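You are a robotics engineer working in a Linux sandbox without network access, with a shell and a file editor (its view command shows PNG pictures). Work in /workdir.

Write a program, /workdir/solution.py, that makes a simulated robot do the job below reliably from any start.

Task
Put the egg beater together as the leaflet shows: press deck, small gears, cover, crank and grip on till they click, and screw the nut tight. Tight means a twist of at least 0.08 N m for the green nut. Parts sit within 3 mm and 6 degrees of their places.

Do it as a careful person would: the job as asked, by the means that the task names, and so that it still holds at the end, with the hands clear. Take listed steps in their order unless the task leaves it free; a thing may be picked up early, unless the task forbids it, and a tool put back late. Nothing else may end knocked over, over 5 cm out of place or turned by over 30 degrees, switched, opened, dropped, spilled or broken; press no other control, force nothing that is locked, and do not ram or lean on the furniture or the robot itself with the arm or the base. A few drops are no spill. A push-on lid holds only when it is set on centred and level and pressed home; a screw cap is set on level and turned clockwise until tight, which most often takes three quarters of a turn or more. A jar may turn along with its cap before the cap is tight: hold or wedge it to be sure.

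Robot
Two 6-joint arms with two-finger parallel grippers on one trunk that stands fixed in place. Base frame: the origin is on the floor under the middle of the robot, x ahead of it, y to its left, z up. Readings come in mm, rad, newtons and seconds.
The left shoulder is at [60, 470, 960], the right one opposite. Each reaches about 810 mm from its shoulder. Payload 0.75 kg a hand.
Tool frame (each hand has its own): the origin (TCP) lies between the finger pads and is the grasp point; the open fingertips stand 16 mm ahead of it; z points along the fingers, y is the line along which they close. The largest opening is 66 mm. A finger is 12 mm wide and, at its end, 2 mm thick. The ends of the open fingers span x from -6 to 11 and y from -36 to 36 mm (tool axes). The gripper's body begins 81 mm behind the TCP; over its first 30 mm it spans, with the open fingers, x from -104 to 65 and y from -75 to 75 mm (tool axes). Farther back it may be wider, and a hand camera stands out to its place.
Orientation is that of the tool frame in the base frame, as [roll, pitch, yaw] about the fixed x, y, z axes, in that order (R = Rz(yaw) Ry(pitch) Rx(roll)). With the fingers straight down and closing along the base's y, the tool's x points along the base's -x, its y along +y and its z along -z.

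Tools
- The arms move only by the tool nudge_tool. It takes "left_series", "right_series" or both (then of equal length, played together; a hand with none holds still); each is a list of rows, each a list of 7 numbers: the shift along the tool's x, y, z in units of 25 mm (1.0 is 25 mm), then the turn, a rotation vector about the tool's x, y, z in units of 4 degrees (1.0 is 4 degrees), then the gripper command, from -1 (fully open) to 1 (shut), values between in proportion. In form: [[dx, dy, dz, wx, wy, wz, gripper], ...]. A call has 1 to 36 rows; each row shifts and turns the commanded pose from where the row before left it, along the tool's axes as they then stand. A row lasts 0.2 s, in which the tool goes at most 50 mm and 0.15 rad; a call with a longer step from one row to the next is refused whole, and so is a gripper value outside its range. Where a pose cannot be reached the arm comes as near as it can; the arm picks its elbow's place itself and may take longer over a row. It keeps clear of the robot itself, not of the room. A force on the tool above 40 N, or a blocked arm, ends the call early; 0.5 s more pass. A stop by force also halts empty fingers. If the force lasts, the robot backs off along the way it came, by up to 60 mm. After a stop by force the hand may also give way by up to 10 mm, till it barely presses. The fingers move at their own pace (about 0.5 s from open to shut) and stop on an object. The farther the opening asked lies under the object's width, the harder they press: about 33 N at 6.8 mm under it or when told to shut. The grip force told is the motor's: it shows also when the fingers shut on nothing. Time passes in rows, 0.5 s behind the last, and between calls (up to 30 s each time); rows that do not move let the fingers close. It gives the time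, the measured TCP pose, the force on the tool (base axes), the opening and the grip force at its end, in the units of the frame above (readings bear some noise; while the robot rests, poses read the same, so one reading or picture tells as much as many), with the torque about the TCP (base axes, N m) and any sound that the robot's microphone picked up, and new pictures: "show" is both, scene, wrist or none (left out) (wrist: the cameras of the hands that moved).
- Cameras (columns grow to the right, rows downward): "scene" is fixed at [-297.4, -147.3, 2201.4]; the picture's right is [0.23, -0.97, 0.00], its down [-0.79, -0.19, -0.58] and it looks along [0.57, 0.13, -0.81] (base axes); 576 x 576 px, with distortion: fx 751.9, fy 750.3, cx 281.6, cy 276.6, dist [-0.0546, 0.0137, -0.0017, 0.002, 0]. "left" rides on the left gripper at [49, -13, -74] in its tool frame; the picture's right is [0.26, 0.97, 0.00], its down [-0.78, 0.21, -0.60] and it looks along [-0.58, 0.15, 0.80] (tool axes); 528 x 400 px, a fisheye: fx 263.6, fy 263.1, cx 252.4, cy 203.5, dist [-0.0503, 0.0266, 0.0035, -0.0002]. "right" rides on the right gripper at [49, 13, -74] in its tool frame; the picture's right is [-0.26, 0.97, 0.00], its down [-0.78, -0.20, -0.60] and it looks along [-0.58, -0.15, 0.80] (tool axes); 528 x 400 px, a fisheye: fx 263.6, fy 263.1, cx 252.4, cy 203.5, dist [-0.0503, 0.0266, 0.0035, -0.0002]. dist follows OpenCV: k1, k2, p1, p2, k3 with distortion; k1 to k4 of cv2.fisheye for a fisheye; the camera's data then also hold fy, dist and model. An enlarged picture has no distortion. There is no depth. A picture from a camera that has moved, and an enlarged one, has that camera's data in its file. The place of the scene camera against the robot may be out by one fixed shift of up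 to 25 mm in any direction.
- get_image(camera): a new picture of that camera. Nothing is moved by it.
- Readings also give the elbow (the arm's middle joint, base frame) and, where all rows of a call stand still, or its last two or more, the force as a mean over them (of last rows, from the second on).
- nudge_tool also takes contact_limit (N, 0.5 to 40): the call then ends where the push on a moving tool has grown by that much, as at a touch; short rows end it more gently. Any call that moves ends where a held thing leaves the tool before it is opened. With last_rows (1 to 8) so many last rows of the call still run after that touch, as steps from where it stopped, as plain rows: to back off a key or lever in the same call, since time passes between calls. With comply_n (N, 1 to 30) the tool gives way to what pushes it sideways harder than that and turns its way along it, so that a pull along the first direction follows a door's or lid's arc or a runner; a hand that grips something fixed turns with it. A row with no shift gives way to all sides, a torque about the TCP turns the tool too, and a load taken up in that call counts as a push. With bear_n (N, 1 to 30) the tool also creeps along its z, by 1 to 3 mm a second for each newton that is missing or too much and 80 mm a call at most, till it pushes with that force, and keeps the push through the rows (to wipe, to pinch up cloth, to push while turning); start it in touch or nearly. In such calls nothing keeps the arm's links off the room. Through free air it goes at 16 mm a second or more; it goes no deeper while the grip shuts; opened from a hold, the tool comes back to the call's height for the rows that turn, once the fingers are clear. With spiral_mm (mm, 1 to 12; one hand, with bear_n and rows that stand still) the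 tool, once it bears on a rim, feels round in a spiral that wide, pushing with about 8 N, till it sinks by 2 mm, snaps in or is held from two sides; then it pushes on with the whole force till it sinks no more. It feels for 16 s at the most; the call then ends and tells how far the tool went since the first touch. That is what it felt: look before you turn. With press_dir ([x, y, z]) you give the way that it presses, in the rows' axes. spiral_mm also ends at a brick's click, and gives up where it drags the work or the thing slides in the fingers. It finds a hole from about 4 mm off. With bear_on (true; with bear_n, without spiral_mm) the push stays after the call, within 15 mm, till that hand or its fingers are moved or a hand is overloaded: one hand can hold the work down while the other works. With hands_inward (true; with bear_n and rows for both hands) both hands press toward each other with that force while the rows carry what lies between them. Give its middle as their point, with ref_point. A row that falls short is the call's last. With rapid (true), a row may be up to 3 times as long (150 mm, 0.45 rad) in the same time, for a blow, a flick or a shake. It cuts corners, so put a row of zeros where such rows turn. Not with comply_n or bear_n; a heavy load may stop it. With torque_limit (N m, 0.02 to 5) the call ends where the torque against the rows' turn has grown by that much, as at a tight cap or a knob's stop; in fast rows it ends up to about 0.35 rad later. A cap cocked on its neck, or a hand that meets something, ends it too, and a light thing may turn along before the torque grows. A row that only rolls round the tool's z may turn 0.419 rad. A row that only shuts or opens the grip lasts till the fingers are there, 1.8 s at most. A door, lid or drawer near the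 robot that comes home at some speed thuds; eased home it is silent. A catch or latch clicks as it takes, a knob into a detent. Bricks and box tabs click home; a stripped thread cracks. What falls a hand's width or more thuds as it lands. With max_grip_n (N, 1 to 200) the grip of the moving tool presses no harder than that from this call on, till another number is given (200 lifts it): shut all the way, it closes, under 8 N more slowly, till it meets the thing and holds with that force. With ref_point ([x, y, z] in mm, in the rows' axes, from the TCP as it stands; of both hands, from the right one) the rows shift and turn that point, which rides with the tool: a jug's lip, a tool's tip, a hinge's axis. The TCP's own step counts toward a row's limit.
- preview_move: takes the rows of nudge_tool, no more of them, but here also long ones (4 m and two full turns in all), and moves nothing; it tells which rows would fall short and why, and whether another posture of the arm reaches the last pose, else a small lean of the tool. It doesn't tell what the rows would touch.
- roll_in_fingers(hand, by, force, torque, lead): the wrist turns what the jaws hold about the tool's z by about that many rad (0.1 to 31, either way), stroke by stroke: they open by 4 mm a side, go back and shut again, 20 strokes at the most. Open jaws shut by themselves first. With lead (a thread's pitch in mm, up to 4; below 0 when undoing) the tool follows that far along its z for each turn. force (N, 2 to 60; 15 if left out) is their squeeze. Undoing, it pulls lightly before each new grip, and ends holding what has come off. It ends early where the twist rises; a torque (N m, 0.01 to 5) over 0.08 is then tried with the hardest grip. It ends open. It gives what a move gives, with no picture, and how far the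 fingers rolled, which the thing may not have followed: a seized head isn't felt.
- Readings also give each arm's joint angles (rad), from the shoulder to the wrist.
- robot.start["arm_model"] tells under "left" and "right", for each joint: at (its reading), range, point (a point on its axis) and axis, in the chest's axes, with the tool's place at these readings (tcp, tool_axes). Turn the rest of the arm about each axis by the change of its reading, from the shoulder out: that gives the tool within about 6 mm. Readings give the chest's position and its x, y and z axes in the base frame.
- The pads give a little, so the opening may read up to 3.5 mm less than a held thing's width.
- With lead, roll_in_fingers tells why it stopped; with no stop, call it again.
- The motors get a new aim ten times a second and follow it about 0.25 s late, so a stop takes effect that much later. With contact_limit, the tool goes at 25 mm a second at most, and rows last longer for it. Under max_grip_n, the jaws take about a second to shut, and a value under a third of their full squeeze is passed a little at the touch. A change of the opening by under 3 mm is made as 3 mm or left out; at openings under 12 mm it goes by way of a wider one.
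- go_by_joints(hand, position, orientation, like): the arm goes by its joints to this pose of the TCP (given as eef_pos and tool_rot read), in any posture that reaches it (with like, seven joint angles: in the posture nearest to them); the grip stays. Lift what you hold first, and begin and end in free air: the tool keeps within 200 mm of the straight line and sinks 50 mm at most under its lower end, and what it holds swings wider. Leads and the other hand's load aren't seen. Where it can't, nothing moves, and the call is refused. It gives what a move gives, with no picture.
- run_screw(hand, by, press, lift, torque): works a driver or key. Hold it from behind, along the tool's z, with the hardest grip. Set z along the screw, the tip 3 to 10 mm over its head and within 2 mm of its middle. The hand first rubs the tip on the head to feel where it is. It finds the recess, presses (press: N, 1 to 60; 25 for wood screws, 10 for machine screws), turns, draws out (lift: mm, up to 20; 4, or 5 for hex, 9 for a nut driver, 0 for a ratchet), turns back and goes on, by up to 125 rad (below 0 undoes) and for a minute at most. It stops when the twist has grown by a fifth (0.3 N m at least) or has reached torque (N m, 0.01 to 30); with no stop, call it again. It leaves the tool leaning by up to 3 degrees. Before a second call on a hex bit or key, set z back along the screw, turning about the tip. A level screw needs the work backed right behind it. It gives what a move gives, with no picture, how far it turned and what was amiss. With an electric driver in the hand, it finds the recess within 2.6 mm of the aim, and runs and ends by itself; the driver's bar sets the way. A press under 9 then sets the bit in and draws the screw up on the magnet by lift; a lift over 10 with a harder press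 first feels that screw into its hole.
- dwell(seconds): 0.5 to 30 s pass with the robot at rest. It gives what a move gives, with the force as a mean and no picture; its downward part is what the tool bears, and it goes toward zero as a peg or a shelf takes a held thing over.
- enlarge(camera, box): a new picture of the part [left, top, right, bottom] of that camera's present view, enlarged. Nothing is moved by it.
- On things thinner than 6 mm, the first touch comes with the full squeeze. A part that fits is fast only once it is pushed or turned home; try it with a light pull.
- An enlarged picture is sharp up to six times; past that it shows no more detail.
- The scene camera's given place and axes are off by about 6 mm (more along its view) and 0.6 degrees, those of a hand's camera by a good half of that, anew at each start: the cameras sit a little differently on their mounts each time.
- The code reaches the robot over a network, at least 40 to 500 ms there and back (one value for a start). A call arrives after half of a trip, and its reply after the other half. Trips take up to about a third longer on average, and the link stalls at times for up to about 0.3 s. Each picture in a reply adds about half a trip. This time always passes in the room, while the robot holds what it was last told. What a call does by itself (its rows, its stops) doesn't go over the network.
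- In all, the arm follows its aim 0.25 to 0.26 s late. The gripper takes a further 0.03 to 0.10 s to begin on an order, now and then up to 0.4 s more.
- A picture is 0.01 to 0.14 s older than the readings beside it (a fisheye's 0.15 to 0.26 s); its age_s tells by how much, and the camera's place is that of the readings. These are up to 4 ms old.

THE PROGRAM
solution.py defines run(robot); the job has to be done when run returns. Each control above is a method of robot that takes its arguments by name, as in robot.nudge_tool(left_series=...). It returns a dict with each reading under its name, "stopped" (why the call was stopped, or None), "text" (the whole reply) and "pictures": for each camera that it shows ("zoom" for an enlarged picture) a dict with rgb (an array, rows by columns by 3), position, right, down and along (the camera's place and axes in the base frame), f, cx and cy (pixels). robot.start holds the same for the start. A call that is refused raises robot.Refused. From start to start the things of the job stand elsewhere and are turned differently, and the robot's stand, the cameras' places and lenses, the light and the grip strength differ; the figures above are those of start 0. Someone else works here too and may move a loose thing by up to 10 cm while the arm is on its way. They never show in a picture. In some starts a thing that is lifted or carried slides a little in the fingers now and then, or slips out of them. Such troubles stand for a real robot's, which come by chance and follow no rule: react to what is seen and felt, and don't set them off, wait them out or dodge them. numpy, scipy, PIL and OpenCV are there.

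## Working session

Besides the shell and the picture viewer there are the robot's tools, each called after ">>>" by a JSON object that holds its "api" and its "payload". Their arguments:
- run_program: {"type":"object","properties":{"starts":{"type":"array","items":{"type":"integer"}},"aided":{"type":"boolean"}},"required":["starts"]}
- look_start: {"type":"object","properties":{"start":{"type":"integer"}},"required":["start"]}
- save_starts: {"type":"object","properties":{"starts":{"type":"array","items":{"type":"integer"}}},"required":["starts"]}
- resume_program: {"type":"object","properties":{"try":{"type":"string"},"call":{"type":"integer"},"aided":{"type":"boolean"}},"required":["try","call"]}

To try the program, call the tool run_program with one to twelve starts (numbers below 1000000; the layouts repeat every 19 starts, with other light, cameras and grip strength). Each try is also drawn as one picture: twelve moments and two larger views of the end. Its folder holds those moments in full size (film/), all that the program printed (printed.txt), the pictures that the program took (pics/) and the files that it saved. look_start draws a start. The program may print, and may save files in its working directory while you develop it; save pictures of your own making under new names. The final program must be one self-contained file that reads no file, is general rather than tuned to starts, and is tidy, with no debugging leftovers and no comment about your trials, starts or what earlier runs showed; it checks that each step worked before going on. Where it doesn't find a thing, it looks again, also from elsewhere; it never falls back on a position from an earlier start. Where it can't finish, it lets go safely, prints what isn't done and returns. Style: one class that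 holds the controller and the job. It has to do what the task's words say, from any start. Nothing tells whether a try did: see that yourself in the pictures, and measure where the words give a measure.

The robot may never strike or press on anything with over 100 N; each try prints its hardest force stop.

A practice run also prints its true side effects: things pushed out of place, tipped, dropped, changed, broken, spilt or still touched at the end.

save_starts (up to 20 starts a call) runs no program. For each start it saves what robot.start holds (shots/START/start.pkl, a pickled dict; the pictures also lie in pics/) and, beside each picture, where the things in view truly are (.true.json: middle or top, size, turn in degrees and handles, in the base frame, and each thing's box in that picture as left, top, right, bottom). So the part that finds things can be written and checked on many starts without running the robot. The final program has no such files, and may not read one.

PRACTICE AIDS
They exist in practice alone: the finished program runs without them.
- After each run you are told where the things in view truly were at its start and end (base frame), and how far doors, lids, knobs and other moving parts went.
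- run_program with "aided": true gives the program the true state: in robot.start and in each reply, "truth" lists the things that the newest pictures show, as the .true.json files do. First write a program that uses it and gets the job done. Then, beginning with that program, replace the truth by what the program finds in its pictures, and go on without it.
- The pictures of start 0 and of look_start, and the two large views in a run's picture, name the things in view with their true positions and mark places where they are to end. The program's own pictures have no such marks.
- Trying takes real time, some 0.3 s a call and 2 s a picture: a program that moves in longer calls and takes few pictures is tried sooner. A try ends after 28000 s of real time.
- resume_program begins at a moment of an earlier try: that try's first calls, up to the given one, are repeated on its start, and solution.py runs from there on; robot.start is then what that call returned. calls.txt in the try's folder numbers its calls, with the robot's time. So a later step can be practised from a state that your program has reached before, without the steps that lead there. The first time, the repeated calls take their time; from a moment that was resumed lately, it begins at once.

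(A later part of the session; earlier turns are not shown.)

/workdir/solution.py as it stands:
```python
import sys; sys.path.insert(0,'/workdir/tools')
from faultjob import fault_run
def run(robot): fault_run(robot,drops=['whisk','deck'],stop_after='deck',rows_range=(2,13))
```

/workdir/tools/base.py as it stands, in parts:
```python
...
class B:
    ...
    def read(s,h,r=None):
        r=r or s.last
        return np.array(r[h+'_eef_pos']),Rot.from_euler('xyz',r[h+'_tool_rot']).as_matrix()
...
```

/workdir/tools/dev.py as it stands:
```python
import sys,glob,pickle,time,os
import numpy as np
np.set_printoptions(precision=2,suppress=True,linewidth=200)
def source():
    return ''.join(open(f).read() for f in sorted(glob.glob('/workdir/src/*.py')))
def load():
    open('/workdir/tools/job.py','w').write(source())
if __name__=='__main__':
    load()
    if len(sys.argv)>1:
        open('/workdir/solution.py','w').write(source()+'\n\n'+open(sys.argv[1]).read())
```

```bash
cd /workdir; cat src/e_hand.py src/f_job.py
```

```text
    # ---- Taking and holding ----

    def locate(self, hand, thing):
        """Fit a loose part to an enlarged picture."""
        views = [self.zoom(hand, part_points(thing), 10)]
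        period = SHAPES[thing.kind].period
        spins = yaws(min(period, 0.3), max(min(period / 8, 0.03), 0.01))
        if is_lying(thing):
            spins = np.r_[yaws(0.4, 0.04), yaws(0.4, 0.04) + np.pi * UP]
        search(views, [thing], self.things, (7, 7, 0))
        search(views, [thing], self.things, (2, 2, 0.8), spins)
        tilt = (0.04 if is_lying(thing) else 0.01) * (thing.kind == "whisk")
        found = fit(views, [([thing], middle(thing), [2, 2, 0.3, tilt, tilt, 0.05])], self.things)
        self.show("locate", views, [thing], found)
        if share(found) < PLAIN:
            raise Trouble(f"the {thing.kind} is not where it was")

    def take_up(self, hand, thing, grasp):
        """Take a part and lift it a little; False if from close by it turns out to lie otherwise."""
        arm, spec = self.arms[hand], PARTS[thing.kind]
        place, planned = self.grasp_pose(thing, grasp)
        arm.grip = 1 - (spec.width + 12) / 33
        thing.tried.append((hand, grasp))
        self.travel(hand, *self.raised(hand, place, planned, place[2] + 24)[-1], rest=2)
        self.locate(hand, thing)
        place, axes = self.grasp_pose(thing, grasp)
        if axes[:, 1] @ planned[:, 1] < 0.9:
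            return False
        self.move(hand, (place + 7 * UP, axes))
        self.settle(hand, place + 3 * UP, axes, 1.0)
        self.settle(hand, place, axes, 0.6)
        self.pinch(hand, thing)
        print(f"took the {thing.kind}: {self.opening(hand):.1f} wide")
        tcp, tool = self.pose(hand)
        arm.load, arm.hold = thing, ((thing.place - tcp) @ tool, tool.T @ thing.axes)
        arm.hold[0][1] -= (arm.hold[0] + spec.height * arm.hold[1][:, 2])[1]
        self.move(hand, *self.raised(hand, tcp, tool, tcp[2] + 22), step=6)
        return True

    def pinch(self, hand, thing):
        """Shut the fingers on a part, and open them again if their opening is not the part's width."""
        width = PARTS[thing.kind].width
        if abs(self.set_grip(hand, 0) - width + 1.5) > 2.8:
            self.set_grip(hand, width + 12)
            raise Trouble(f"the {hand} hand got no proper hold of the {thing.kind}")

    def check_hold(self, hand):
        """Make sure by the fingers' opening that the load is between them."""
        arm = self.arms[hand]
        if arm.load is not None and self.opening(hand) < 2:
            self.things = [thing for thing in self.things if thing is not arm.load]
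            kind, arm.load = arm.load.kind, None
            raise Trouble(f"the {kind} has slipped from the {hand} hand")

    def let_go(self, hand, margin=7):
        """Open the fingers a little and draw them away."""
        self.arms[hand].load = None
        self.set_grip(hand, self.opening(hand) + 1.5 + margin)
        tcp, tool = self.pose(hand)
        self.move(hand, *self.raised(hand, tcp, tool, tcp[2] + 30), step=6)

    def carry_pose(self, hand, place, axes):
        """The tool's pose that gives its load this pose."""
        hold = self.arms[hand].hold
        return place - axes @ hold[1].T @ hold[0], axes @ hold[1].T

    def put_down(self, hand, *pose):
        """Put the load down on the worktop, in this pose."""
        arm = self.arms[hand]
        place, axes = self.carry_pose(hand, *pose)
        self.travel(hand, place + 20 * UP, axes)
        self.settle(hand, place + 6 * UP, axes, 1.0)
        self.sink(hand, place, axes, EASY)
        self.relax(hand)
        arm.load.place[2], arm.load.axes = pose[0][2], pose[1]
        self.let_go(hand, 14)

    def put_away(self, hand):
        """Stand the load on the handiest free spot of the worktop."""
        thing = self.arms[hand].load
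        spots = self.free_spots(part(thing.kind, thing.place + 12 * UP))[:12]
        goals = [goal for spot in spots for goal in self.goals(thing, spot, SPINS[::2], 20)]
        merits = [self.ease(hand, *self.carry_pose(hand, goal.place, goal.axes), thing, 20, 16) for goal in goals]
        if max(merits, default=-np.inf) == -np.inf:
            raise Trouble(f"there is no place for the {thing.kind}")
        goal = goals[np.argmax(merits)]
        self.put_down(hand, goal.place, goal.axes)

    # ---- Setting on ----

    @staticmethod
    def spot(site, height):
        """The point at a height over the worktop on the axis of a site, which is (host, x)."""
        host, x = site
        return host.place + host.axes @ [x, 0, height - PARTS[host.kind].seat]

    def centre(self, thing):
        """Take a whisk to stand in the middle of its hole in the deck, or the crank to be on the post."""
        (deck,) = self.every("deck")
        places = [self.spot((deck, x), PARTS[thing.kind].seat) for x in (0, *SIDES)]
        thing.place = min(places, key=lambda place: np.linalg.norm(place - thing.place))
        thing.axes = deck.axes @ turn(bearing(thing.axes[:, 0] @ deck.axes) * UP)

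    def aligned(self, hand, site, height):
        """The tool's pose that holds its load upright over a site, with its foot at this height."""
        load = self.arms[hand].load
        axes = righting(load.axes[:, 2]) @ load.axes
        if load.kind == "deck":
            axes = turn(wrap(bearing(site[0].axes[:, 0]) - bearing(axes[:, 0]), np.pi) * UP) @ axes
        return self.carry_pose(hand, self.spot(site, height), axes)

    def watch(self, hand, spot, poses):
        """Bring a hand's camera to where it sees a spot from the side, clear of the other hand at some poses."""
        busy = cKDTree(np.concatenate([self.body(OTHER[hand], pose) for pose in poses]))
        facing = bearing(sum(axes[:, 2] for _, axes in poses))
        best = -np.inf, None
        for azimuth in self.azimuth(hand, spot) + np.arange(-40, 41, 10) * DEG:
            for down in np.array([12, 22, 32]) * DEG:
                for distance in (150, 180, 210, 250, 300):
                    axes = leaning(70 * DEG - down, azimuth)
                    eye = spot - distance * (np.cos(down) * heading(azimuth) - np.sin(down) * UP)
                    place = eye - axes @ self.arms[hand].mount[0]
                    front = spot - 14 * heading(azimuth) + 5 * STAR
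                    hidden = np.any([hidden_by(thing, front, eye) for thing in self.built], 0).mean()
                    merit = abs(np.sin(azimuth - facing)) - distance / 300 - abs(down - 22 * DEG) - hidden
                    if merit > best[0] and self.posture(hand, place, axes) is not None:
                        points = self.body(hand, (place, axes), 66)
                        if min(self.clearance(points), busy.query(points)[0].min() - 16) > 24:
                            best = merit, (place, axes)
        if best[1] is None:
            raise Trouble(f"the {hand} camera cannot be brought near")
        self.arms[hand].grip = -1.0
        self.travel(hand, *best[1])

    def sight(self, hand, thing, site, reach):
        """Fit a part at or near its site, and the beater, to close views of both cameras."""
        arm, host = self.arms[hand], site[0]
        pin = self.spot(site, PARTS[thing.kind].gate)
        span = np.r_[part_points(thing), pin + 25 * STAR]
        views = [self.zoom(side, span, 2) for side in (hand, OTHER[hand])]
        tcp, tool = self.pose(hand)
        loose = [host] * (host.kind == "crank" or host.kind == "whisk" and arm.load is not None)
        rigid = [other for other in self.built if not among(other, loose) and other is not thing]
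        period = SHAPES[thing.kind].period
        if period:
            search(views[:1], [thing], self.things, (reach, reach, 0), yaws(min(period, 0.4), min(period / 8, 0.03)),
                   views[0].axes)
        groups = [([thing], tcp + tool @ TIP if arm.load else middle(thing), [1.5, 1.5, 1.5, 0.03, 0.03, 0.03]),
                  (rigid, pin, [2, 2, 1.5, 0.005, 0.005, 0.03])]
        for within in (reach + 2, 4):
            glances = [[glance(view, things, self.things, within) for view in views] for things in ([thing], rigid)]
            triangulate(views, [[thing], rigid], glances)
            fit(views, groups, self.things, WIDTHS[:6])
            if loose:
                self.centre(host)
        search(views, [thing], self.things, (1.5, 1.5, reach + 2), axes=views[0].axes)
        if host.kind == "whisk" and loose:
            search(views, self.built, self.things, (0.4, 0.4, 0), yaws(0.5, 0.02), pivot=self.every("deck")[0].place)
        if loose:
            search(views, loose, self.things, (1.2, 1.2, 0), yaws(0.5 if host.kind == "crank" else 0.1, 0.02),
                   pivot=self.every("deck")[0].place)
            groups.append((loose, pin, [0.8, 0.8, 0.5, 0.003, 0.003, 0.03]))
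        found = fit(views, groups, self.things, WIDTHS[4:])
        self.show("sight", views, [thing, *self.built], found)
        if share(found[1]) < SEEN:
            raise Trouble("the jar is not where it was")
        if share(found[0]) < PLAIN:
            raise Trouble(f"the {thing.kind} is not where it should be")
        if arm.load:
            arm.hold = (thing.place - tcp) @ tool, tool.T @ thing.axes

    def sink(self, hand, place, axes, force, gate=5.0):
        """Go straight down toward a pose till a click or a push; how far above it the hand stays.

        The push is an easy one down to the gate, a height over the pose, and full only near the end.
        """
        push, heard, trim = 0.0, len(self.sounds), np.zeros(6)
        height = self.pose(hand)[0][2]
        while len(self.sounds) == heard and height > place[2] - 8:
            now = self.joints(hand)
            depth = 0.5 if push else np.clip(height - place[2], 1.5, 4.0)
            goal = np.r_[place[:2] + trim[:2], height - depth], turn(trim[3:]) @ axes
            joints = self.line(hand, now, [goal], 99)[-1]
            lags = self.lags(hand, joints)
            lag = np.where([0, 1, 1, 0, 0, 0], lags[1], lags.mean(0)) if push else np.where(joints < now, *lags)
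            if not self.send(hand, [joints - lag - self.bend(hand, now, push)]):
                break
            before, height = height, self.pose(hand)[0][2]
            self.trace("sink", hand, place, axes, push)
            limit = force if height - place[2] < 5 else min(force, GUIDED) if height - place[2] < gate else EASY
            if push > EASY:
                trim += 0.5 * apart((place, axes), self.pose(hand))
            if before - height > 2.5:
                push = 0.0
            elif before - height < 0.5 and push >= limit:
                break
            elif before - height < 0.5 or push > EASY:
                push = min(limit, push + max(1.5, 0.3 * min(push, 10)))
        self.check_hold(hand)
        return height - place[2]

    def relax(self, hand):
        """Stop pushing."""
        now = self.joints(hand)
        self.send(hand, [now - self.lags(hand, now).mean(0)])

    def bring(self, hand, site, axes):
        """Carry the load over a site, and bring the other hand's camera to watch."""
        spec = PARTS[self.arms[hand].load.kind]
        place, axes = self.carry_pose(hand, self.spot(site, spec.entry), axes)
        self.travel(hand, place, axes)
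        self.watch(OTHER[hand], self.spot(site, spec.gate + (35 if spec.gate < 50 else -5)),
                   [(place + rise * UP, axes) for rise in range(-75, 26, 25)])

    def aim(self, hand, site):
        """Bring the load's hole close over the site's pin, and measure how the two stand."""
        arm = self.arms[hand]
        spec = PARTS[arm.load.kind]
        self.sight(hand, arm.load, site, 5)
        self.move(hand, self.aligned(hand, site, max(spec.gate + 7, arm.load.place[2] - TOP - 60)))
        self.settle(hand, *self.aligned(hand, site, spec.gate + 5), 0.8, arm.hold[0])
        self.sight(hand, arm.load, site, 3)

    def set_on(self, hand, site):
        """Set the load on its site and press it home; after two misses, try a little to each side."""
        arm = self.arms[hand]
        kind, spec = arm.load.kind, PARTS[arm.load.kind]
        heard = len(self.sounds)
        for attempt in range(5):
            self.aim(hand, site)
            place, axes = self.aligned(hand, site, spec.seat)
            place += 1.5 * (attempt > 1) * heading(120 * DEG * attempt)
            depth = spec.gate - spec.seat
            self.settle(hand, place + (depth + 2.5) * UP, axes, 0.5, arm.hold[0])
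            left = self.sink(hand, place, axes, FIRM if spec.clicks else 2 * EASY, depth - 6)
            self.relax(hand)
            if any("snap" in sound for sound in self.sounds[heard:]) if spec.clicks else left < 2.5:
                return
            self.move(hand, self.aligned(hand, site, spec.gate + 7), step=5)
        raise Trouble(f"the {kind} does not go home")

    def show(self, *_):
        pass

    def trace(self, *_):
        pass

    # ---- The job ----

    def seats(self, thing, site):
        """The poses that a part may have on its site."""
        spec, spins = PARTS[thing.kind], SPINS
        if thing.kind == "deck":
            spins = bearing(site[0].axes[:, 0]) - bearing(thing.axes[:, 0]) + np.array([0, np.pi])
        goals = self.goals(thing, self.spot(site, spec.seat), spins, spec.entry - spec.seat)
        if thing.kind == "crank":
            nearer = min(HANDS, key=lambda hand: np.linalg.norm(site[0].place - self.arms[hand].shoulder))
            aside = -100 * DEG if nearer == "left" else 100 * DEG
            for goal in goals:
                goal.merit = -(wrap(bearing(goal.axes[:, 0]) - aside) / (20 * DEG)) ** 2
        return goals

    def fetch(self, thing, site):
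        """Take a part, unless it is in hand, and bring it over its site; the hand that holds it."""
        for hand, arm in self.arms.items():
            if arm.load is thing:
                self.bring(hand, site, arm.way.tool @ arm.hold[1])
                return hand
        if not among(thing, self.things):
            raise Trouble(f"the {thing.kind} is not seen")
        for _ in range(5):
            way = self.plan(thing, lambda thing: self.seats(thing, site))
            print("PLAN", thing.kind, way.hand, np.round(np.array(way.grasp) / DEG), way.goal.rise, round(way.ease, 1))
            self.arms[way.hand].way = way
            if self.take_up(way.hand, thing, way.grasp):
                if way.goal.rise:
                    return self.fetch(thing, site)
                self.put_down(way.hand, way.goal.place, way.tool @ self.arms[way.hand].hold[1])
        raise Trouble(f"the {thing.kind} cannot be taken the right way round")

    def note_home(self, thing, site):
        """Count a part to the beater, and stop looking for edges that are now hidden or may have turned."""
        if site[0].kind in ("whisk", "crank"):
            self.centre(site[0])
        thing.place = self.spot(site, PARTS[thing.kind].seat)
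        thing.axes = righting(thing.axes[:, 2]) @ thing.axes
        if thing.kind == "deck":
            for other in self.built:
                other.floor = 97 - PARTS[other.kind].seat
        if thing.kind in ("drive", "gear"):
            thing.floor = 9
        if not among(thing, self.built):
            self.built.append(thing)

    def put_on(self, thing, site):
        """Fetch a part, set it on its site, let it go and make sure that it is home."""
        if among(thing, self.built):
            return
        spec = PARTS[thing.kind]
        hand = self.fetch(thing, site)
        self.set_on(hand, site)
        self.let_go(hand)
        try:
            self.sight(hand, thing, site, 3)
            offset = thing.place - self.spot(site, spec.seat)
            print("home?", np.round(offset, 1))
            if np.linalg.norm(offset * [0.45, 0.45, 1]) > 2.5 or thing.axes[2, 2] < np.cos(5 * DEG):
                raise Trouble(f"the {thing.kind} is not home")
            self.note_home(thing, site)
        finally:
            if spec.clicks:
                self.note_home(thing, site)
        self.trace_done(thing)

    def persist(self, step, *arguments):
        """Do a step; if it goes wrong, look at everything anew, each time from elsewhere, and try again.

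        Every other time, a part that is still in hand is put down, to be taken afresh.
        """
        for attempt in range(8):
            try:
                if attempt:
                    self.take_stock(self.survey(attempt - 1))
                for hand, arm in self.arms.items():
                    if arm.load is not None and attempt % 2 == 0:
                        self.put_away(hand)
                return step(*arguments)
            except Trouble as trouble:
                print(f"{trouble}; looking again")
                self.trace_trouble()
                last = trouble
        raise last

    def put_both_on(self, things, sites):
        """Set two like parts on their sites, each on the one that suits it better."""
        def worth(order):
            return sum(max(self.choose(thing, self.seats(thing, site)).ease, -20)
                       for thing, site in zip(order, sites))
        for thing, site in zip(max(things, things[::-1], key=worth), sites):
            self.persist(self.put_on, thing, site)

    def get_ready(self):
        """Calibrate both arms and find the parts."""
        for hand in HANDS:
            self.synchronise(hand, self.joints(hand) - self.lags(hand, self.joints(hand))[0])
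        for attempt in range(4):
            try:
                views = self.survey(attempt)
                self.calibrate(views)
                self.trace_survey(views)
                return self.take_stock(views)
            except Trouble as trouble:
                print(f"{trouble}; looking again")
                last = trouble
        raise last

    def assemble(self):
        (jar,), (deck,), (crank,), whisks = map(self.every, ("jar", "deck", "crank", "whisk"))
        pins = [(jar, x) for x in SIDES]
        pins.sort(key=lambda pin: -np.linalg.norm(self.spot(pin, 0) - self.arms["left"].shoulder))
        self.put_both_on(whisks, pins)
        self.persist(self.put_on, deck, (jar, 0))
        for whisk in whisks:
            self.centre(whisk)
        self.persist(self.put_on, *self.every("drive"), (deck, 0))
        self.put_both_on(self.every("gear"), [(whisk, 0) for whisk in whisks])
        self.persist(self.put_on, *self.every("cover"), (deck, 0))
        self.persist(self.put_on, crank, (deck, 0))
        self.persist(self.put_on, *self.every("grip"), (crank, 50))
        self.persist(self.put_on, *self.every("nut"), (deck, 0))
        self.persist(self.tighten, *self.every("nut"), (deck, 0))

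    def wind_up(self):
        """Put down whatever is still held, and draw both hands clear."""
        for hand, arm in self.arms.items():
            try:
                if arm.load is not None:
                    self.put_away(hand)
                self.park(hand)
            except Trouble as trouble:
                print(f"While clearing up, {trouble}.")

    def work(self):
        try:
            self.get_ready()
            self.assemble()
            print("The egg beater is together and its nut is tight.")
        except Trouble as trouble:
            missing = [thing.kind for thing in self.parts if thing.kind != "rack" and not among(thing, self.built)]
            print(f"Given up, as {trouble}. Not put on: {', '.join(missing) or 'nothing'}. The nut is not tight.")
        self.wind_up()

    def trace_done(self, *_):
        pass

    trace_trouble = trace_survey = trace_shared = trace_done
```

```bash
cd /workdir; cat src/b_arm.py src/b_plan.py
```

```text
class EggBeater:
    """The controller of both arms and the job that they do."""

    def __init__(self, robot):
        self.robot = robot
        self.reading = robot.start
        self.sounds = []
        self.parts = [part(kind, GRID[0, 0]) for kind in (
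            "jar", "deck", "cover", "rack", "crank", "drive", "gear", "gear", "nut", "grip", "whisk", "whisk")]
        self.built = self.parts[:1]
        self.things = []
        self.arms = {hand: self.make_arm(hand) for hand in HANDS}
        self.take(robot.start)

    # ---- Kinematics ----

    def make_arm(self, hand):
        model = self.reading["arm_model"][hand]
        chest = np.array(self.reading["chest position"])
        points = np.array(model["point"])[MOVING] + chest
        place, axes = self.read_pose(hand)
        picture = self.reading["pictures"][hand]
        view = square_up(np.c_[picture["right"], picture["down"], picture["along"]])
        return Record(zero=np.array(model["at"])[MOVING], limits=np.array(model["range"])[MOVING],
                      points=points, axes=unit(np.array(model["axis"])[MOVING]),
                      tcp=np.array(model["tcp"]) + chest,
                      tool=square_up(np.array(model["tool_axes"]).T), shoulder=points[1],
                      errors=np.zeros(len(ERROR_SPREAD)), play=PLAY.copy(), command=None,
                      joints=None, grip=-1.0, load=None, hold=None,
                      mount=((picture["position"] - place) @ axes, axes.T @ view))

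    def forward(self, hand, joints):
        """The TCP, the tool axes and the Jacobian of the ideal arm."""
        arm = self.arms[hand]
        rotation, shift = np.eye(3), np.zeros(3)
        points, axes = np.empty((6, 3)), np.empty((6, 3))
        for i in range(6):
            points[i], axes[i] = rotation @ arm.points[i] + shift, rotation @ arm.axes[i]
            step = turn(arm.axes[i] * (joints[i] - arm.zero[i]))
            shift = shift + rotation @ (arm.points[i] - step @ arm.points[i])
            rotation = rotation @ step
        tcp = rotation @ arm.tcp + shift
        return tcp, rotation @ arm.tool, np.r_[np.cross(axes, tcp - points).T, axes.T]

    def true_forward(self, hand, joints, errors=None):
        """As forward, but for the real arm at these joint readings."""
        errors = self.arms[hand].errors if errors is None else errors
        bent = joints + errors[:6]
        bent[[1, 2, 4]] -= errors[6:9] * self.forward(hand, joints)[2][2, [1, 2, 4]] / 300
        tcp, axes, jacobian = self.forward(hand, bent)
        shoulder, tilt = self.arms[hand].shoulder, turn([*errors[18:20], 0])
        return shoulder + errors[9:12] + tilt @ (tcp - shoulder), tilt @ axes, jacobian

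    def inverse(self, hand, place, axes, joints, model=None):
        """The joint readings, near the given ones, for a pose; None if it is out of reach."""
        limits = self.arms[hand].limits
        for _ in range(40):
            *pose, jacobian = (model or self.true_forward)(hand, joints)
            miss = apart((place, axes), pose)
            if np.abs(miss * [1, 1, 1, 200, 200, 200]).max() < 0.01:
                inside = (joints > limits[:, 0] + 0.04) & (joints < limits[:, 1] - 0.04)
                return joints if inside.all() else None
            step = np.linalg.lstsq(jacobian, miss, rcond=None)[0]
            joints = joints + step * min(1, 0.3 / np.abs(step).max())
        return None

    def posture(self, hand, place, axes, spare=1):
        """The joint readings, roughly, for a pose; None if it is out of reach or leaves too little to spare."""
        arm = self.arms[hand]
        upper, fore = arm.points[2] - arm.shoulder, arm.points[4] - arm.points[2]
        wrist = self.wrist(hand, place, axes)
        a, b, c = np.linalg.norm([upper, fore, wrist], axis=1)
        if not 200 < c < REACH + 7 - 4 * spare:
            return None
        ahead = unit((upper + fore) * [1, 1, 0])
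        first, second = (np.arctan2(link[2], link @ ahead) for link in (upper, fore))
        rise = np.arcsin(wrist[2] / c) + np.arccos((a * a + c * c - b * b) / (2 * a * c))
        bend = np.arccos((c * c - a * a - b * b) / (2 * a * b))
        sense = arm.axes[0, 2]
        joints = np.r_[arm.zero[:3] + [sense * wrap(bearing(wrist) - bearing(ahead)), first - rise,
                                       bend - first + second], 0, 0, 0]
        straight = self.forward(hand, joints)[1]
        joints[3:] = Rotation.from_matrix(straight.T @ axes).as_euler("ZYZ") * [sense, 1, sense]
        joints = joints - arm.errors[:6]
        inside = (joints > arm.limits[:, 0] + 0.1 * spare) & (joints < arm.limits[:, 1] - 0.1 * spare)
        return joints if inside.all() and joints[4] > (7 + 6 * spare) * DEG else None

    def read_pose(self, hand):
        return (np.array(self.reading[hand + "_eef_pos"]),
                Rotation.from_euler("xyz", self.reading[hand + "_tool_rot"]).as_matrix())

    def joints(self, hand):
        return self.arms[hand].joints

    def pose(self, hand):
        return self.true_forward(hand, self.joints(hand))[:2]

    def azimuth(self, hand, place):
        return bearing(place - self.arms[hand].shoulder)

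    def wrist(self, hand, place, axes):
        """Where the wrist is at this pose, from the shoulder."""
        arm = self.arms[hand]
        return place - np.linalg.norm(arm.tcp - arm.points[4]) * axes[:, 2] - arm.shoulder - arm.errors[9:12]

    def stretch(self, hand, place, axes):
        return np.linalg.norm(self.wrist(hand, place, axes))

    # ---- Motion ----

    def listen(self, reply):
        self.sounds += [line for line in reply["text"].splitlines() if line.startswith("heard")]

    def take(self, reply):
        """Note a reply's sounds and its joint angles, refined by the finer reading of the TCP."""
        self.reading = reply
        weight = np.array([0.01, 0.01, 0.01, 1, 1, 1])
        self.listen(reply)
        for hand, arm in self.arms.items():
            joints = np.array(reply[hand + "_joint angles"])[MOVING]
            *pose, jacobian = self.forward(hand, joints)
            miss = apart(self.read_pose(hand), pose) * weight
            system = np.r_[jacobian * weight[:, None], np.eye(6)]
            arm.joints = joints + np.linalg.lstsq(system, np.r_[miss, np.zeros(6)], rcond=None)[0]
            if arm.load is not None:
                tcp, tool = self.pose(hand)
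                arm.load.place, arm.load.axes = tcp + tool @ arm.hold[0], tool @ arm.hold[1]

    def synchronise(self, hand, command):
        """Give the arm, in free air, an absolute command close by, so that its command is known."""
        place, axes = self.forward(hand, command)[:2]
        with suppress(self.robot.Refused):
            self.take(self.robot.go_by_joints(
                hand=hand, position=place.tolist(), like=self.reading[hand + "_joint angles"],
                orientation=Rotation.from_matrix(axes).as_euler("xyz").tolist()))
        self.arms[hand].command = command

    def rows(self, hand, commands):
        """The rows that take the arm's command through these joint angles."""
        arm = self.arms[hand]
        place, axes = self.forward(hand, arm.command)[:2]
        rows = []
        for command in commands:
            goal, goal_axes = self.forward(hand, command)[:2]
            spin = turn_of(axes.T @ goal_axes)
            count = 1 + int(max(np.linalg.norm(goal - place) / 48, np.linalg.norm(spin) / 0.145))
            for _ in range(count):
                shift = axes.T @ (goal - place) / count
                rows.append([*(shift / 25), *(spin / count / (4 * DEG)), arm.grip])
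                axes = axes @ turn(spin / count)
            place, arm.command = goal, command
        return [[float(value) for value in row] for row in rows]

    def send(self, hand, commands, rest=0, **options):
        """Play joint commands; False if the robot stopped them."""
        arm = self.arms[hand]
        rows = self.rows(hand, [*commands] + [commands[-1]] * rest)
        for first in range(0, len(rows), 36):
            self.take(self.robot.nudge_tool(**{hand + "_series": rows[first:first + 36]}, **options))
            if self.reading["stopped"]:
                arm.command = self.joints(hand)
                return False
        return True

    def lags(self, hand, joints):
        """How far each joint rests from its command after turning backward and forward."""
        return self.arms[hand].play - SAG * self.forward(hand, joints)[2][2]

    def bend(self, hand, joints, push):
        """How far each joint gives way while the TCP pushes down with this force."""
        return push * self.forward(hand, joints)[2][2] / STIFFNESS

    def lead(self, hand, path):
        """Commands that make the joints follow a path in spite of their play."""
        arm = self.arms[hand]
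        before = self.joints(hand)
        lag = before - arm.command
        commands = []
        for joints in path:
            change = joints - before
            lag = np.where(np.abs(change) > STILL, np.where(change < 0, *self.lags(hand, joints)), lag)
            commands.append(joints - lag)
            before = joints
        return commands

    def learn_play(self, hand, before, goal):
        """Note how each joint lags after a move from these angles toward those."""
        arm = self.arms[hand]
        now = self.joints(hand)
        for i in np.flatnonzero(np.abs(goal - before) > STILL):
            side = int(goal[i] > before[i])
            surprise = np.clip(now[i] - goal[i], -0.5 * DEG, 0.5 * DEG)
            arm.play[side, i] += 0.7 * surprise
            arm.play[1 - side, i] += 0.2 * surprise
        arm.play += 0.05 * (PLAY - arm.play)

    def follow(self, hand, path, rest=0):
        """Take the joints along a path in free air."""
        before = path[-2] if len(path) > 1 else self.joints(hand)
        done = self.send(hand, self.lead(hand, path), rest)
        self.check_hold(hand)
        if not done:
            raise Trouble(f"the {hand} hand was stopped: {self.reading['stopped']}")
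        if np.linalg.norm(self.pose(hand)[0] - self.true_forward(hand, path[-1])[0]) > 35:
            raise Trouble(f"the {hand} hand fell short")
        self.learn_play(hand, before, path[-1])

    def line(self, hand, joints, poses, step):
        """Joint angles from the given ones along straight lines through poses of the true tool."""
        place, axes = self.true_forward(hand, joints)[:2]
        path = []
        for goal, goal_axes in poses:
            spin = turn_of(goal_axes @ axes.T)
            count = 1 + int(max(np.linalg.norm(goal - place), 300 * np.linalg.norm(spin)) / step)
            for share in np.arange(1, count + 1) / count:
                joints = self.inverse(hand, place + (goal - place) * share, turn(spin * share) @ axes, joints)
                if joints is None:
                    raise Trouble(f"the {hand} hand cannot reach {np.round(goal)}")
                path.append(joints)
            place, axes = goal, goal_axes
        return path

    def move(self, hand, *poses, step=12.0, rest=0):
        """Go straight through poses in free air."""
        self.follow(hand, self.line(hand, self.joints(hand), poses, step), rest)

    def swing(self, hand, start, goal):
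        """Joint angles between two postures, at a gentle pace."""
        jacobian = self.forward(hand, (start + goal) / 2)[2]
        change = goal - start
        count = 2 + int(max(np.linalg.norm(jacobian[:3] @ change) / 30, np.abs(change).max() / 0.11))
        shares = np.arange(1, count + 1) / count
        return list(start + np.outer(shares - np.sin(2 * np.pi * shares) / (4 * np.pi), change))

    def miss(self, hand, place, axes, point=np.zeros(3)):
        """How far a point of the tool is from where this pose puts it, and the turn missing."""
        tcp, tool = self.pose(hand)
        return place + axes @ point - tcp - tool @ point, turn_of(axes @ tool.T)

    def settle(self, hand, place, axes, within=0.5, point=np.zeros(3)):
        """Go to a pose close by, and correct until a point of the tool is within so much of its place."""
        for attempt in range(8):
            shift, spin = self.miss(hand, place, axes, point)
            error = max(np.linalg.norm(shift * [1, 1, 0.4]), np.linalg.norm(spin) / (1.5 * DEG))
            if error < within * (1 + 0.1 * attempt):
                break
            self.move(hand, (place, axes))

    def set_grip(self, hand, opening, force=200):
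        """Open the fingers to a width, or shut them with opening 0."""
        arm = self.arms[hand]
        arm.grip = float(np.clip(1 - opening / 33, -1, 1))
        self.send(hand, [arm.command], rest=1, max_grip_n=force)
        return self.opening(hand)

    def opening(self, hand):
        return self.reading[hand + "_grip_width"]

    # ---- Keeping clear ----

    def clearance(self, points, ignore=(), enough=50):
        """The least distance of points from the worktop and the things on it."""
        gap = min(enough, points[:, 2].min() - TOP)
        low, high = points.min(0) - 140, points.max(0) + 140
        carried = [arm.load for arm in self.arms.values()]
        for thing in self.things:
            if ((low < thing.place) & (thing.place < high)).all() and not among(thing, [*ignore, *carried]):
                gap = min(gap, distance_to(thing, points).min())
        if self.things:
            hob = np.maximum(self.area.back + 12 - points[:, 0], points[:, 2] - TOP - 45)
            beyond = points[:, 1] + 0.4 * points[:, 0] - self.area.left
            leaflet = np.maximum(0.6 * (points[:, 2] - TOP - np.minimum(1.4 * beyond, 270)), 200 - points[:, 0])
            gap = min(gap, hob.min(), leaflet.min())
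        return gap

    def body(self, hand, pose=None, opening=None, loaded=True):
        """Points that stand for a hand at a pose, and for what it holds."""
        arm = self.arms[hand]
        place, axes = pose or self.pose(hand)
        points = hand_points(self.opening(hand) if opening is None else opening)
        if loaded and arm.load is not None:
            points = np.r_[points, part_points(part(arm.load.kind, *arm.hold))]
        return place + points @ axes.T

    def raised(self, hand, place, axes, height):
        """Poses from this one up to a height, drawn toward the shoulder as the reach demands."""
        reach = max(REACH, self.stretch(hand, place, axes))
        poses = []
        for z in np.linspace(place[2], height, 2 + int(abs(height - place[2]) / 20))[1:]:
            spot = np.r_[place[:2], z]
            wrist = self.wrist(hand, spot, axes)
            excess = np.hypot(*wrist[:2]) - np.sqrt(reach ** 2 - wrist[2] ** 2)
            poses.append((spot - max(excess, 0) * heading(bearing(wrist)), axes))
        return poses

    def solve(self, hand, place, axes):
        """The joint readings for a pose; None if it is out of reach."""
        joints = self.posture(hand, place, axes, 0)
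        return None if joints is None else self.inverse(hand, place, axes, joints)

    def limb(self, hand, joints, opening=None):
        """Points that stand for a hand, its load and its forearm."""
        arm = self.arms[hand]
        place, axes = self.true_forward(hand, joints)[:2]
        waist, shoulder = map(turn, ((joints - arm.zero)[:, None] * arm.axes)[:2])
        elbow = arm.shoulder + waist @ shoulder @ (arm.points[2] - arm.shoulder)
        forearm = np.linspace(place - 200 * axes[:, 2], elbow, 8)[:, None] + 35 * STAR
        return np.r_[self.body(hand, (place, axes), opening)[::3], forearm.reshape(-1, 3)]

    def ascent(self, hand, joints):
        """Joint angles on the way up from a posture: straight up where that goes, else by the shoulder alone."""
        path = [joints]
        place, axes, jacobian = self.true_forward(hand, joints)
        while place[2] < 1210:
            higher = self.inverse(hand, place + 21 * UP, axes, path[-1])
            if higher is None or np.abs(higher - path[-1]).max() > 0.17:
                higher = path[-1] + [0, 21 / jacobian[2, 1], 0, 0, 0, 0]
            path.append(higher)
            place, axes, jacobian = self.true_forward(hand, higher)
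        return path

    def route(self, hand, place, axes):
        """The lowest clear way to a pose, as its room and three paths: up, across and down."""
        here = self.pose(hand)[0]
        goal = self.solve(hand, place, axes)
        if goal is None:
            raise Trouble(f"the {hand} hand cannot reach {np.round(place)}")
        other = cKDTree(self.limb(OTHER[hand], self.joints(OTHER[hand])))
        ascents = self.ascent(hand, self.joints(hand)), self.ascent(hand, goal)
        best = -np.inf, []
        for spare in range(max(map(len, ascents)))[::-1]:
            up, down = (path[:max(1, len(path) - spare)] for path in ascents)
            across = self.swing(hand, up[-1], down[-1])
            room = np.inf
            for joints in [up[-1], *across, *down, *up[1:]]:
                pose = self.true_forward(hand, joints)[:2]
                upright = min(np.linalg.norm((pose[0] - end)[:2]) for end in (here, place)) < 3
                if not upright or among(joints, [up[-1], *across]):
                    room = min(room, self.clearance(self.body(hand, pose)))
                room = min(room, other.query(self.limb(hand, joints))[0].min() - 15)
                if room < best[0] + 1:
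                    break
            if room > best[0] + 1:
                best = room, [up[1:], across, down[-2::-1]]
            if room > 22:
                break
        return best

    def travel(self, hand, place, axes, rest=0):
        """Go to a pose, over whatever is in the way."""
        room, paths = self.route(hand, place, axes)
        if room < 20 and not self.is_parked(OTHER[hand]) and self.arms[OTHER[hand]].grip < 1:
            self.park(OTHER[hand])
            room, paths = self.route(hand, place, axes)
        if room < 5:
            raise Trouble(f"no clear way for the {hand} hand to {np.round(place)}")
        up, across, down = paths
        self.follow(hand, up + across)
        if self.things:
            self.synchronise(hand, self.arms[hand].command)
        self.follow(hand, down or across[-1:], rest)

    def is_parked(self, hand):
        return np.linalg.norm(self.pose(hand)[0] - PARK[hand]) < 40

    def park(self, hand):
        if not self.is_parked(hand):
            for path in self.route(hand, PARK[hand], leaning(10 * DEG, self.azimuth(hand, PARK[hand])))[1]:
                if path:
                    self.follow(hand, path)
```

```bash
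cd /workdir; cat src/c_cal.py src/e_nut.py; cat /tmp/d.py /tmp/cases.py
```

```text
    # ---- Pictures and calibration ----

    def make_view(self, hand, reply):
        self.listen(reply)
        (picture,) = reply["pictures"].values()
        view = Record(hand=hand, rgb=picture["rgb"], joints=self.joints(hand), dist=picture.get("dist"),
                      focal=np.array([picture["f"], picture.get("fy", picture["f"])]),
                      centre=np.array([picture["cx"], picture["cy"]]),
                      arms=[(side, self.joints(side), self.opening(side)) for side in HANDS])
        self.place_view(view)
        return view

    def place_view(self, view):
        view.place, view.axes = self.camera_pose(view.hand, view.joints)
        view.hands = [(*self.true_forward(side, joints)[:2], opening) for side, joints, opening in view.arms]

    def camera_pose(self, hand, joints, errors=None):
        arm = self.arms[hand]
        errors = arm.errors if errors is None else errors
        tcp, tool, _ = self.true_forward(hand, joints, errors)
        return tcp + tool @ (arm.mount[0] + errors[12:15]), tool @ turn(errors[15:18]) @ arm.mount[1]

    def look(self, hand):
        """The whole picture of a hand's camera."""
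        view = self.make_view(hand, self.robot.get_image(camera=hand))
        self.arms[hand].lens = view
        return view

    def zoom(self, hand, points, margin):
        """An enlarged picture of a hand's camera that takes in these points with a margin."""
        lens = Record(**vars(self.arms[hand].lens))
        lens.place, lens.axes = self.camera_pose(hand, self.joints(hand))
        size = np.array(lens.rgb.shape[1::-1])
        pixels = np.clip(project(lens, points), 0, size)
        margin *= lens.focal[0] / np.linalg.norm(points.mean(0) - lens.place)
        half = np.clip(np.ptp(pixels, axis=0).max() / 2 + margin, 42, 150)
        middle = np.clip((pixels.min(0) + pixels.max(0)) / 2, half, size - half)
        box = np.round(np.r_[middle - half, middle + half]).astype(int).tolist()
        return self.make_view(hand, self.robot.enlarge(camera=hand, box=box))

    @staticmethod
    def grain(view):
        """The worktop's grain as seen from straight above, and where it is plain to see."""
        pixels = project(view, GRID)
        grey = np.log(sample(view.rgb, pixels).astype(np.float32).mean(2) + 10)
        grain = blur(grey, 1.0) - blur(grey, 4.0)
        reach = np.linalg.norm(GRID - view.place, axis=2)
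        coarseness = reach ** 2 / (view.place[2] - TOP) / view.focal[0]
        inside = sample(np.ones(view.rgb.shape[:2], np.float32), pixels) > 0.99
        edges = np.abs(blur(grey, 2.0) - blur(grey, 6.0)) > 0.13
        return grain, ~widen(edges | ~inside | (coarseness > 2.8), 5)

    @staticmethod
    def match_grain(first, second, search, half=12):
        """Pairs of cells at which two maps of the grain show the same patch."""
        room = ~widen(~first[1], 2 * half + 1) & ~widen(~second[1], half)
        border = search + half
        pairs = []
        for cell in np.argwhere(room[border:-border:16, border:-border:16]) * 16 + border:
            i, j = cell
            score = cv2.matchTemplate(second[0][i - border:i + border + 1, j - border:j + border + 1],
                                      first[0][i - half:i + half + 1, j - half:j + half + 1],
                                      cv2.TM_CCOEFF_NORMED)
            a, b = np.unravel_index(score.argmax(), score.shape)
            if score[a, b] > 0.6 and 0 < a < 2 * search and 0 < b < 2 * search:
                peaks = np.array([score[a - 1:a + 2, b], score[a, b - 1:b + 2]])
                fine = (peaks[:, 2] - peaks[:, 0]) / (2 * (peaks @ [-1, 2, -1]) + 1e-9)
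                pairs.append([cell, cell + [a - search, b - search] + fine])
        return np.reshape(pairs, (-1, 2, 2))

    def calibrate(self, views):
        """Fit the errors of both arms, so that all views agree about the worktop's grain."""
        wide = 50, (30, 20, 12, 8, 4, 2, 1)
        for search, spreads in (wide, wide, (8, (2, 1, 0.5)), (3, (0.5, 0.4))):
            maps = [self.grain(view) for view in views]
            links = []
            for i, j in zip(*np.triu_indices(len(views), 1)):
                cells = self.match_grain(maps[i], maps[j], search)
                if len(cells) >= 6:
                    points = GRID[0, 0] + np.pad(cells, ((0, 0), (0, 0), (0, 1)))
                    links.append([(k, (points[:, side] - views[k].place) @ views[k].axes)
                                  for side, k in enumerate((i, j))])
            for spread in spreads:
                misses = self.refine_errors(views, links, spread)
        shared = sum((miss < 1).sum() for ((i, _), (j, _)), miss in zip(links, misses)
                     if views[i].hand != views[j].hand)
        self.trace_shared(shared, misses)
        if shared < 150:
            raise Trouble("the two hands' cameras do not agree")

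    def refine_errors(self, views, links, spread):
        """One robust least-squares step on the arms' errors and a small slack of each view."""
        count = len(ERROR_SPREAD)
        slack = np.tile([0.25, 0.25, 0.25, 0.04 * DEG, 0.04 * DEG, 0.04 * DEG], len(views))
        chain = np.c_[np.zeros((6 * len(views), 2 * count)), np.diag(slack)]
        for k, view in enumerate(views):
            errors = self.arms[view.hand].errors
            for i, change in enumerate(np.diag(ERROR_SPREAD) * 1e-3):
                place, axes = self.camera_pose(view.hand, view.joints, errors + change)
                chain[6 * k:6 * k + 6, HANDS.index(view.hand) * count + i] = 1e3 * np.r_[
                    place - view.place, turn_of(axes @ view.axes.T)]
        normal, pull, misses = np.zeros((len(slack),) * 2), np.zeros(len(slack)), []
        for link in links:
            spots, slopes = [], []
            for k, rays in link:
                rays = rays @ views[k].axes.T
                rays = rays * (TOP - views[k].place[2]) / rays[:, 2:]
                slide = np.eye(3)[:2] - rays[:, :2, None] / rays[:, 2:, None] * UP
                spots.append((views[k].place + rays)[:, :2])
                slopes.append(np.concatenate([slide, np.cross(rays[:, None], slide)], 2))
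            miss, slope = spots[0] - spots[1], np.concatenate([slopes[0], -slopes[1]], 2)
            misses.append(np.linalg.norm(miss, axis=1))
            weight = 1 / (spread ** 2 + misses[-1] ** 2)
            index = np.concatenate([6 * k + np.arange(6) for k, _ in link])
            normal[np.ix_(index, index)] += np.einsum("n,nai,naj->ij", weight, slope, slope)
            pull[index] += np.einsum("n,nai,na->i", weight, slope, miss)
        now = np.r_[np.concatenate([self.arms[hand].errors / ERROR_SPREAD for hand in HANDS]),
                    np.zeros(len(slack))]
        step = -np.linalg.solve(chain.T @ normal @ chain + np.eye(len(now)), chain.T @ pull + now)
        for i, hand in enumerate(HANDS):
            self.arms[hand].errors += step[i * count:(i + 1) * count] * ERROR_SPREAD
        for view in views:
            self.place_view(view)
        return misses

    def survey(self, repeat):
        """Pictures of the worktop that the empty hands take from many poses, other ones for each repeat."""
        offset = -25 * (repeat > 0) * heading(2.0 * repeat + 2)
        for hand in HANDS[::-1] if not self.things else sorted(HANDS, key=lambda hand: -self.pose(hand)[0][2]):
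            self.park(hand)
        roof = max([part_points(thing)[:, 2].max() for thing in self.built]) + 25
        views = []
        for hand in HANDS:
            for *place, lean, azimuth, roll in SURVEY[hand] * (self.arms[hand].load is None):
                place, axes = place + offset, leaning(lean * DEG, azimuth * DEG, roll * DEG)
                place[2] += max(0, roof - self.body(hand, (place, axes))[:, 2].min())
                if self.solve(hand, place, axes) is not None:
                    self.arms[hand].grip = -1.0
                    self.travel(hand, place, axes, rest=3)
                    views.append(self.look(hand))
            self.park(hand)
        return views


    # ---- Screwing the nut ----

    def plan_twist(self, nut, site):
        """The hand that turns the nut, and its grasps along the longest stroke that it has room for."""
        seated = part("nut", self.spot(site, SCREWED))
        best = Record(merit=-np.inf)
        for hand in HANDS:
            for lean in np.array([45, 50, 55, 60]) * DEG:
                run = []
                for aside in np.arange(6, -7, -1) * NOTCH:
                    grasp = lean, self.azimuth(hand, nut.place) + aside, 0
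                    clear = self.ease(hand, *self.grasp_pose(seated, grasp), nut, 14, 16) > -np.inf
                    run = run + [grasp] if clear else []
                    if len(run) > 3 and len(run) - lean > best.merit:
                        best = Record(merit=len(run) - lean, hand=hand, grasps=run)
        if best.merit == -np.inf:
            raise Trouble("there is no room to turn the nut")
        return best.hand, best.grasps

    def gauge(self, hand, nut, site):
        """Fit the beater and the nut on it to an enlarged picture; how far the nut is over its seat."""
        views = [self.zoom(hand, np.r_[part_points(nut), nut.place + 25 * STAR], 2)]
        beater = [thing for thing in self.built if thing is not nut]
        search(views, beater + [nut], self.things, (5, 5, 0))
        search(views, [nut], self.things, (1.2, 1.2, 1.2), yaws(np.pi / 6, 0.04))
        whole = fit(views, [(beater + [nut], nut.place, [2, 2, 1, 0.005, 0.005, 0.03])], self.things, WIDTHS[:8])
        found = fit(views, [([nut], nut.place, [0.3, 0.3, 0.5, 0, 0, 0.05]),
                            (beater, nut.place, [0.05, 0.05, 0.5, 0, 0, 0.03])], self.things, WIDTHS[4:])
        self.show("gauge", views, [nut, *beater], found)
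        if min(share(whole), share(found[0])) < SEEN:
            raise Trouble("the nut is not where it should be")
        height = nut.place[2] - self.spot(site, SCREWED)[2]
        nut.place = self.spot(site, SCREWED + height)
        return height

    def orbit(self, hand, nut, home, count):
        """Carry the fingers clockwise round the nut, and yield the twist on them after each notch.

        The hand bears down, which holds the jar on the worktop, and draws it gently toward its home.
        """
        joints, (tcp, tool) = self.joints(hand), self.pose(hand)
        hold = (nut.place - tcp) @ tool * [1, 0, 1]
        pivot = tcp + tool @ hold
        pivot[:2] += np.clip(0.4 * (home - nut.place)[:2], -5, 5)
        for notch in range(count):
            turns = [turn(-max(notch - early, 0) * NOTCH * UP) @ tool for early in (2 / 3, 1 / 3, 0)]
            path = self.line(hand, joints, [(pivot - axes @ hold, axes) for axes in turns], 99)
            backward, forward = self.lags(hand, joints)
            lag = backward + (forward - backward) * np.clip(0.55 + (path[-1] - joints) / (1.5 * DEG), 0, 1)
            pushes = np.linspace(STEADY if notch else STEADY / 3, STEADY, 3)
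            if not self.send(hand, [step - lag - self.bend(hand, step, push) for step, push in zip(path, pushes)]):
                raise Trouble(f"the {hand} hand was stopped: {self.reading['stopped']}")
            joints = path[-1]
            lever = (self.pose(hand)[0] - pivot) / 1000
            twist = (self.reading[hand + "_wrist_torque"] + np.cross(lever, self.reading[hand + "_wrist_force"]))[2]
            self.trace_twist(hand, np.concatenate(self.miss(hand, pivot - turns[-1] @ hold, turns[-1], hold)), twist)
            yield twist

    def stroke(self, hand, nut, grasp, home, usual):
        """Take the nut and turn it by one stroke; the twists met, or None if they rise over the usual ones."""
        self.settle(hand, *self.grasp_pose(nut, grasp), 0.6)
        self.pinch(hand, nut)
        try:
            twists = []
            for twist in self.orbit(hand, nut, home, len(usual)):
                twists.append(twist)
                if np.sum((twists > usual[:len(twists)] + TIGHT)[1:]) > 1:
                    return None
            return twists
        finally:
            self.relax(hand)
            self.set_grip(hand, 38)

    def tighten(self, nut, site):
        """Screw the nut down, stroke by stroke, until it is seen on the crank and felt to be tight."""
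        hand, grasps = self.plan_twist(nut, site)
        place, axes = self.grasp_pose(nut, grasps[len(grasps) // 2])
        self.arms[hand].grip = 1 - 38 / 33
        self.park(OTHER[hand])
        self.travel(hand, *self.raised(hand, place, axes, place[2] + 20)[-1], rest=2)
        heights = [self.gauge(hand, nut, site)]
        home, at, twists = nut.place, len(grasps) // 2, [np.full(len(grasps), 0.2)]
        for _ in range(400 // len(grasps)):
            self.move(hand, *[self.grasp_pose(nut, grasp) for grasp in grasps[at::-1]], step=60, rest=1)
            heights.append(self.gauge(hand, nut, site))
            self.trace_stroke(hand, nut, heights[-1])
            twists.append(self.stroke(hand, nut, grasps[0], home, np.median(twists, 0)))
            at = -1
            if twists[-1] is None:
                self.let_go(hand, 0)
                if min(heights[-2:]) > 2:
                    raise Trouble("the nut binds before it is down")
                return
        raise Trouble("the nut does not get tight")

    def trace_twist(self, *_):
        pass

    trace_stroke = trace_twist
from cases import *
from scipy import ndimage
def strays(self,kind,views):
    """Where, at any height, the views agree on a part's colour in front of the bare worktop."""
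    heights=np.arange(4,120,6); seen,total=np.zeros((2,len(heights),*CELLS.shape[:2]),np.float32)
    for view in views:
        open_=shown(view,CELLS)&self.inside(CELLS,5)
        for thing in self.things: open_[open_]=~hidden_by(thing,CELLS[open_],view.place)
        open_=~widen(~open_,5)
        like=self.likeness(self.tints([view],CELLS),kind).astype(np.float32)
        if kind=='whisk': like=cv2.dilate(like,np.ones((4,4)))
        maps=np.dstack([like*open_,open_]).astype(np.float32)
        foot=((view.place-CELLS[0,0])/2)[1::-1]
        for k,h in enumerate(heights):
            s=1-h/(view.place[2]-TOP)
            w=cv2.warpAffine(maps,np.c_[s*np.eye(2),(1-s)*foot],maps.shape[1::-1]); seen[k]+=w[...,0]; total[k]+=w[...,1]
    return seen/(total+1),heights
if __name__=='__main__':
  ims=[]
  for f,k in cases():
    j,T=load(f,k); t0=time.time(); V,H=strays(j,k,j.views); V=np.clip((V-0.35)/0.25,0,1)
    im=np.dstack([np.clip(V.sum(0)*30,0,255)]*3).astype(np.uint8); c=(np.array(T['centre'])-CELLS[0,0])/2; cv2.circle(im,(int(c[1]),int(c[0])),2,(255,0,0),-1); ims.append(im[:,220:]); print(f[-22:],T['centre'],time.time()-t0)
  mont(ims,'/workdir/v/a.jpg',4)
import sys; sys.path.insert(0,'/workdir/tools')
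from off import *
def cases():
    out=[]
    for n,k,i in [(0,'whisk',0),(7,'whisk',0),(10,'whisk',1),(12,'whisk',0),(15,'whisk',0),(17,'whisk',0),(6,'deck',-1),(17,'deck',-1)]:
        out.append((sorted(glob.glob(f'/workdir/runs/029_start{n}/stage*'))[i],k))
    return out
def load(f,k):
    j=stage(f); T=[t for t in j.truth[NAMES[k]] if t['tilt']>8 or t['centre'][2]==954][0]
    j.balance(j.views); j.things=[t for t in j.things if t.kind!=k or t.place[2]>905 and t.axes[2,2]>.99]
    return j,T
```

```bash
cd /workdir; export OMP_NUM_THREADS=1; python3 tools/dev.py; python3 tools/final.py; wc -l solution.py; cp solution.py tools/final_v2.py; python3 -c "import ast;ast.parse(open('solution.py').read())"; tail -30 solution.py
```

```text
unused local search score
lines 1802 long []
1802 solution.py
        self.put_both_on(self.every("gear"), [(whisk, 0) for whisk in whisks])
        self.persist(self.put_on, *self.every("cover"), (deck, 0))
        self.persist(self.put_on, crank, (deck, 0))
        self.persist(self.put_on, *self.every("grip"), (crank, 50))
        self.persist(self.put_on, *self.every("nut"), (deck, 0))
        self.persist(self.tighten, *self.every("nut"), (deck, 0))

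    def wind_up(self):
        """Put down whatever is still held, and draw both hands clear."""
        for hand, arm in self.arms.items():
            try:
                if arm.load is not None:
                    self.put_away(hand)
                self.park(hand)
            except Trouble as trouble:
                print(f"While clearing up, {trouble}.")

    def work(self):
        try:
            self.get_ready()
            self.assemble()
            print("The egg beater is together and its nut is tight.")
        except Trouble as trouble:
            missing = [thing.kind for thing in self.parts if thing.kind != "rack" and not among(thing, self.built)]
            print(f"Given up, as {trouble}. Not put on: {', '.join(missing) or 'nothing'}. The nut is not tight.")
        self.wind_up()


def run(robot):
    EggBeater(robot).work()
```

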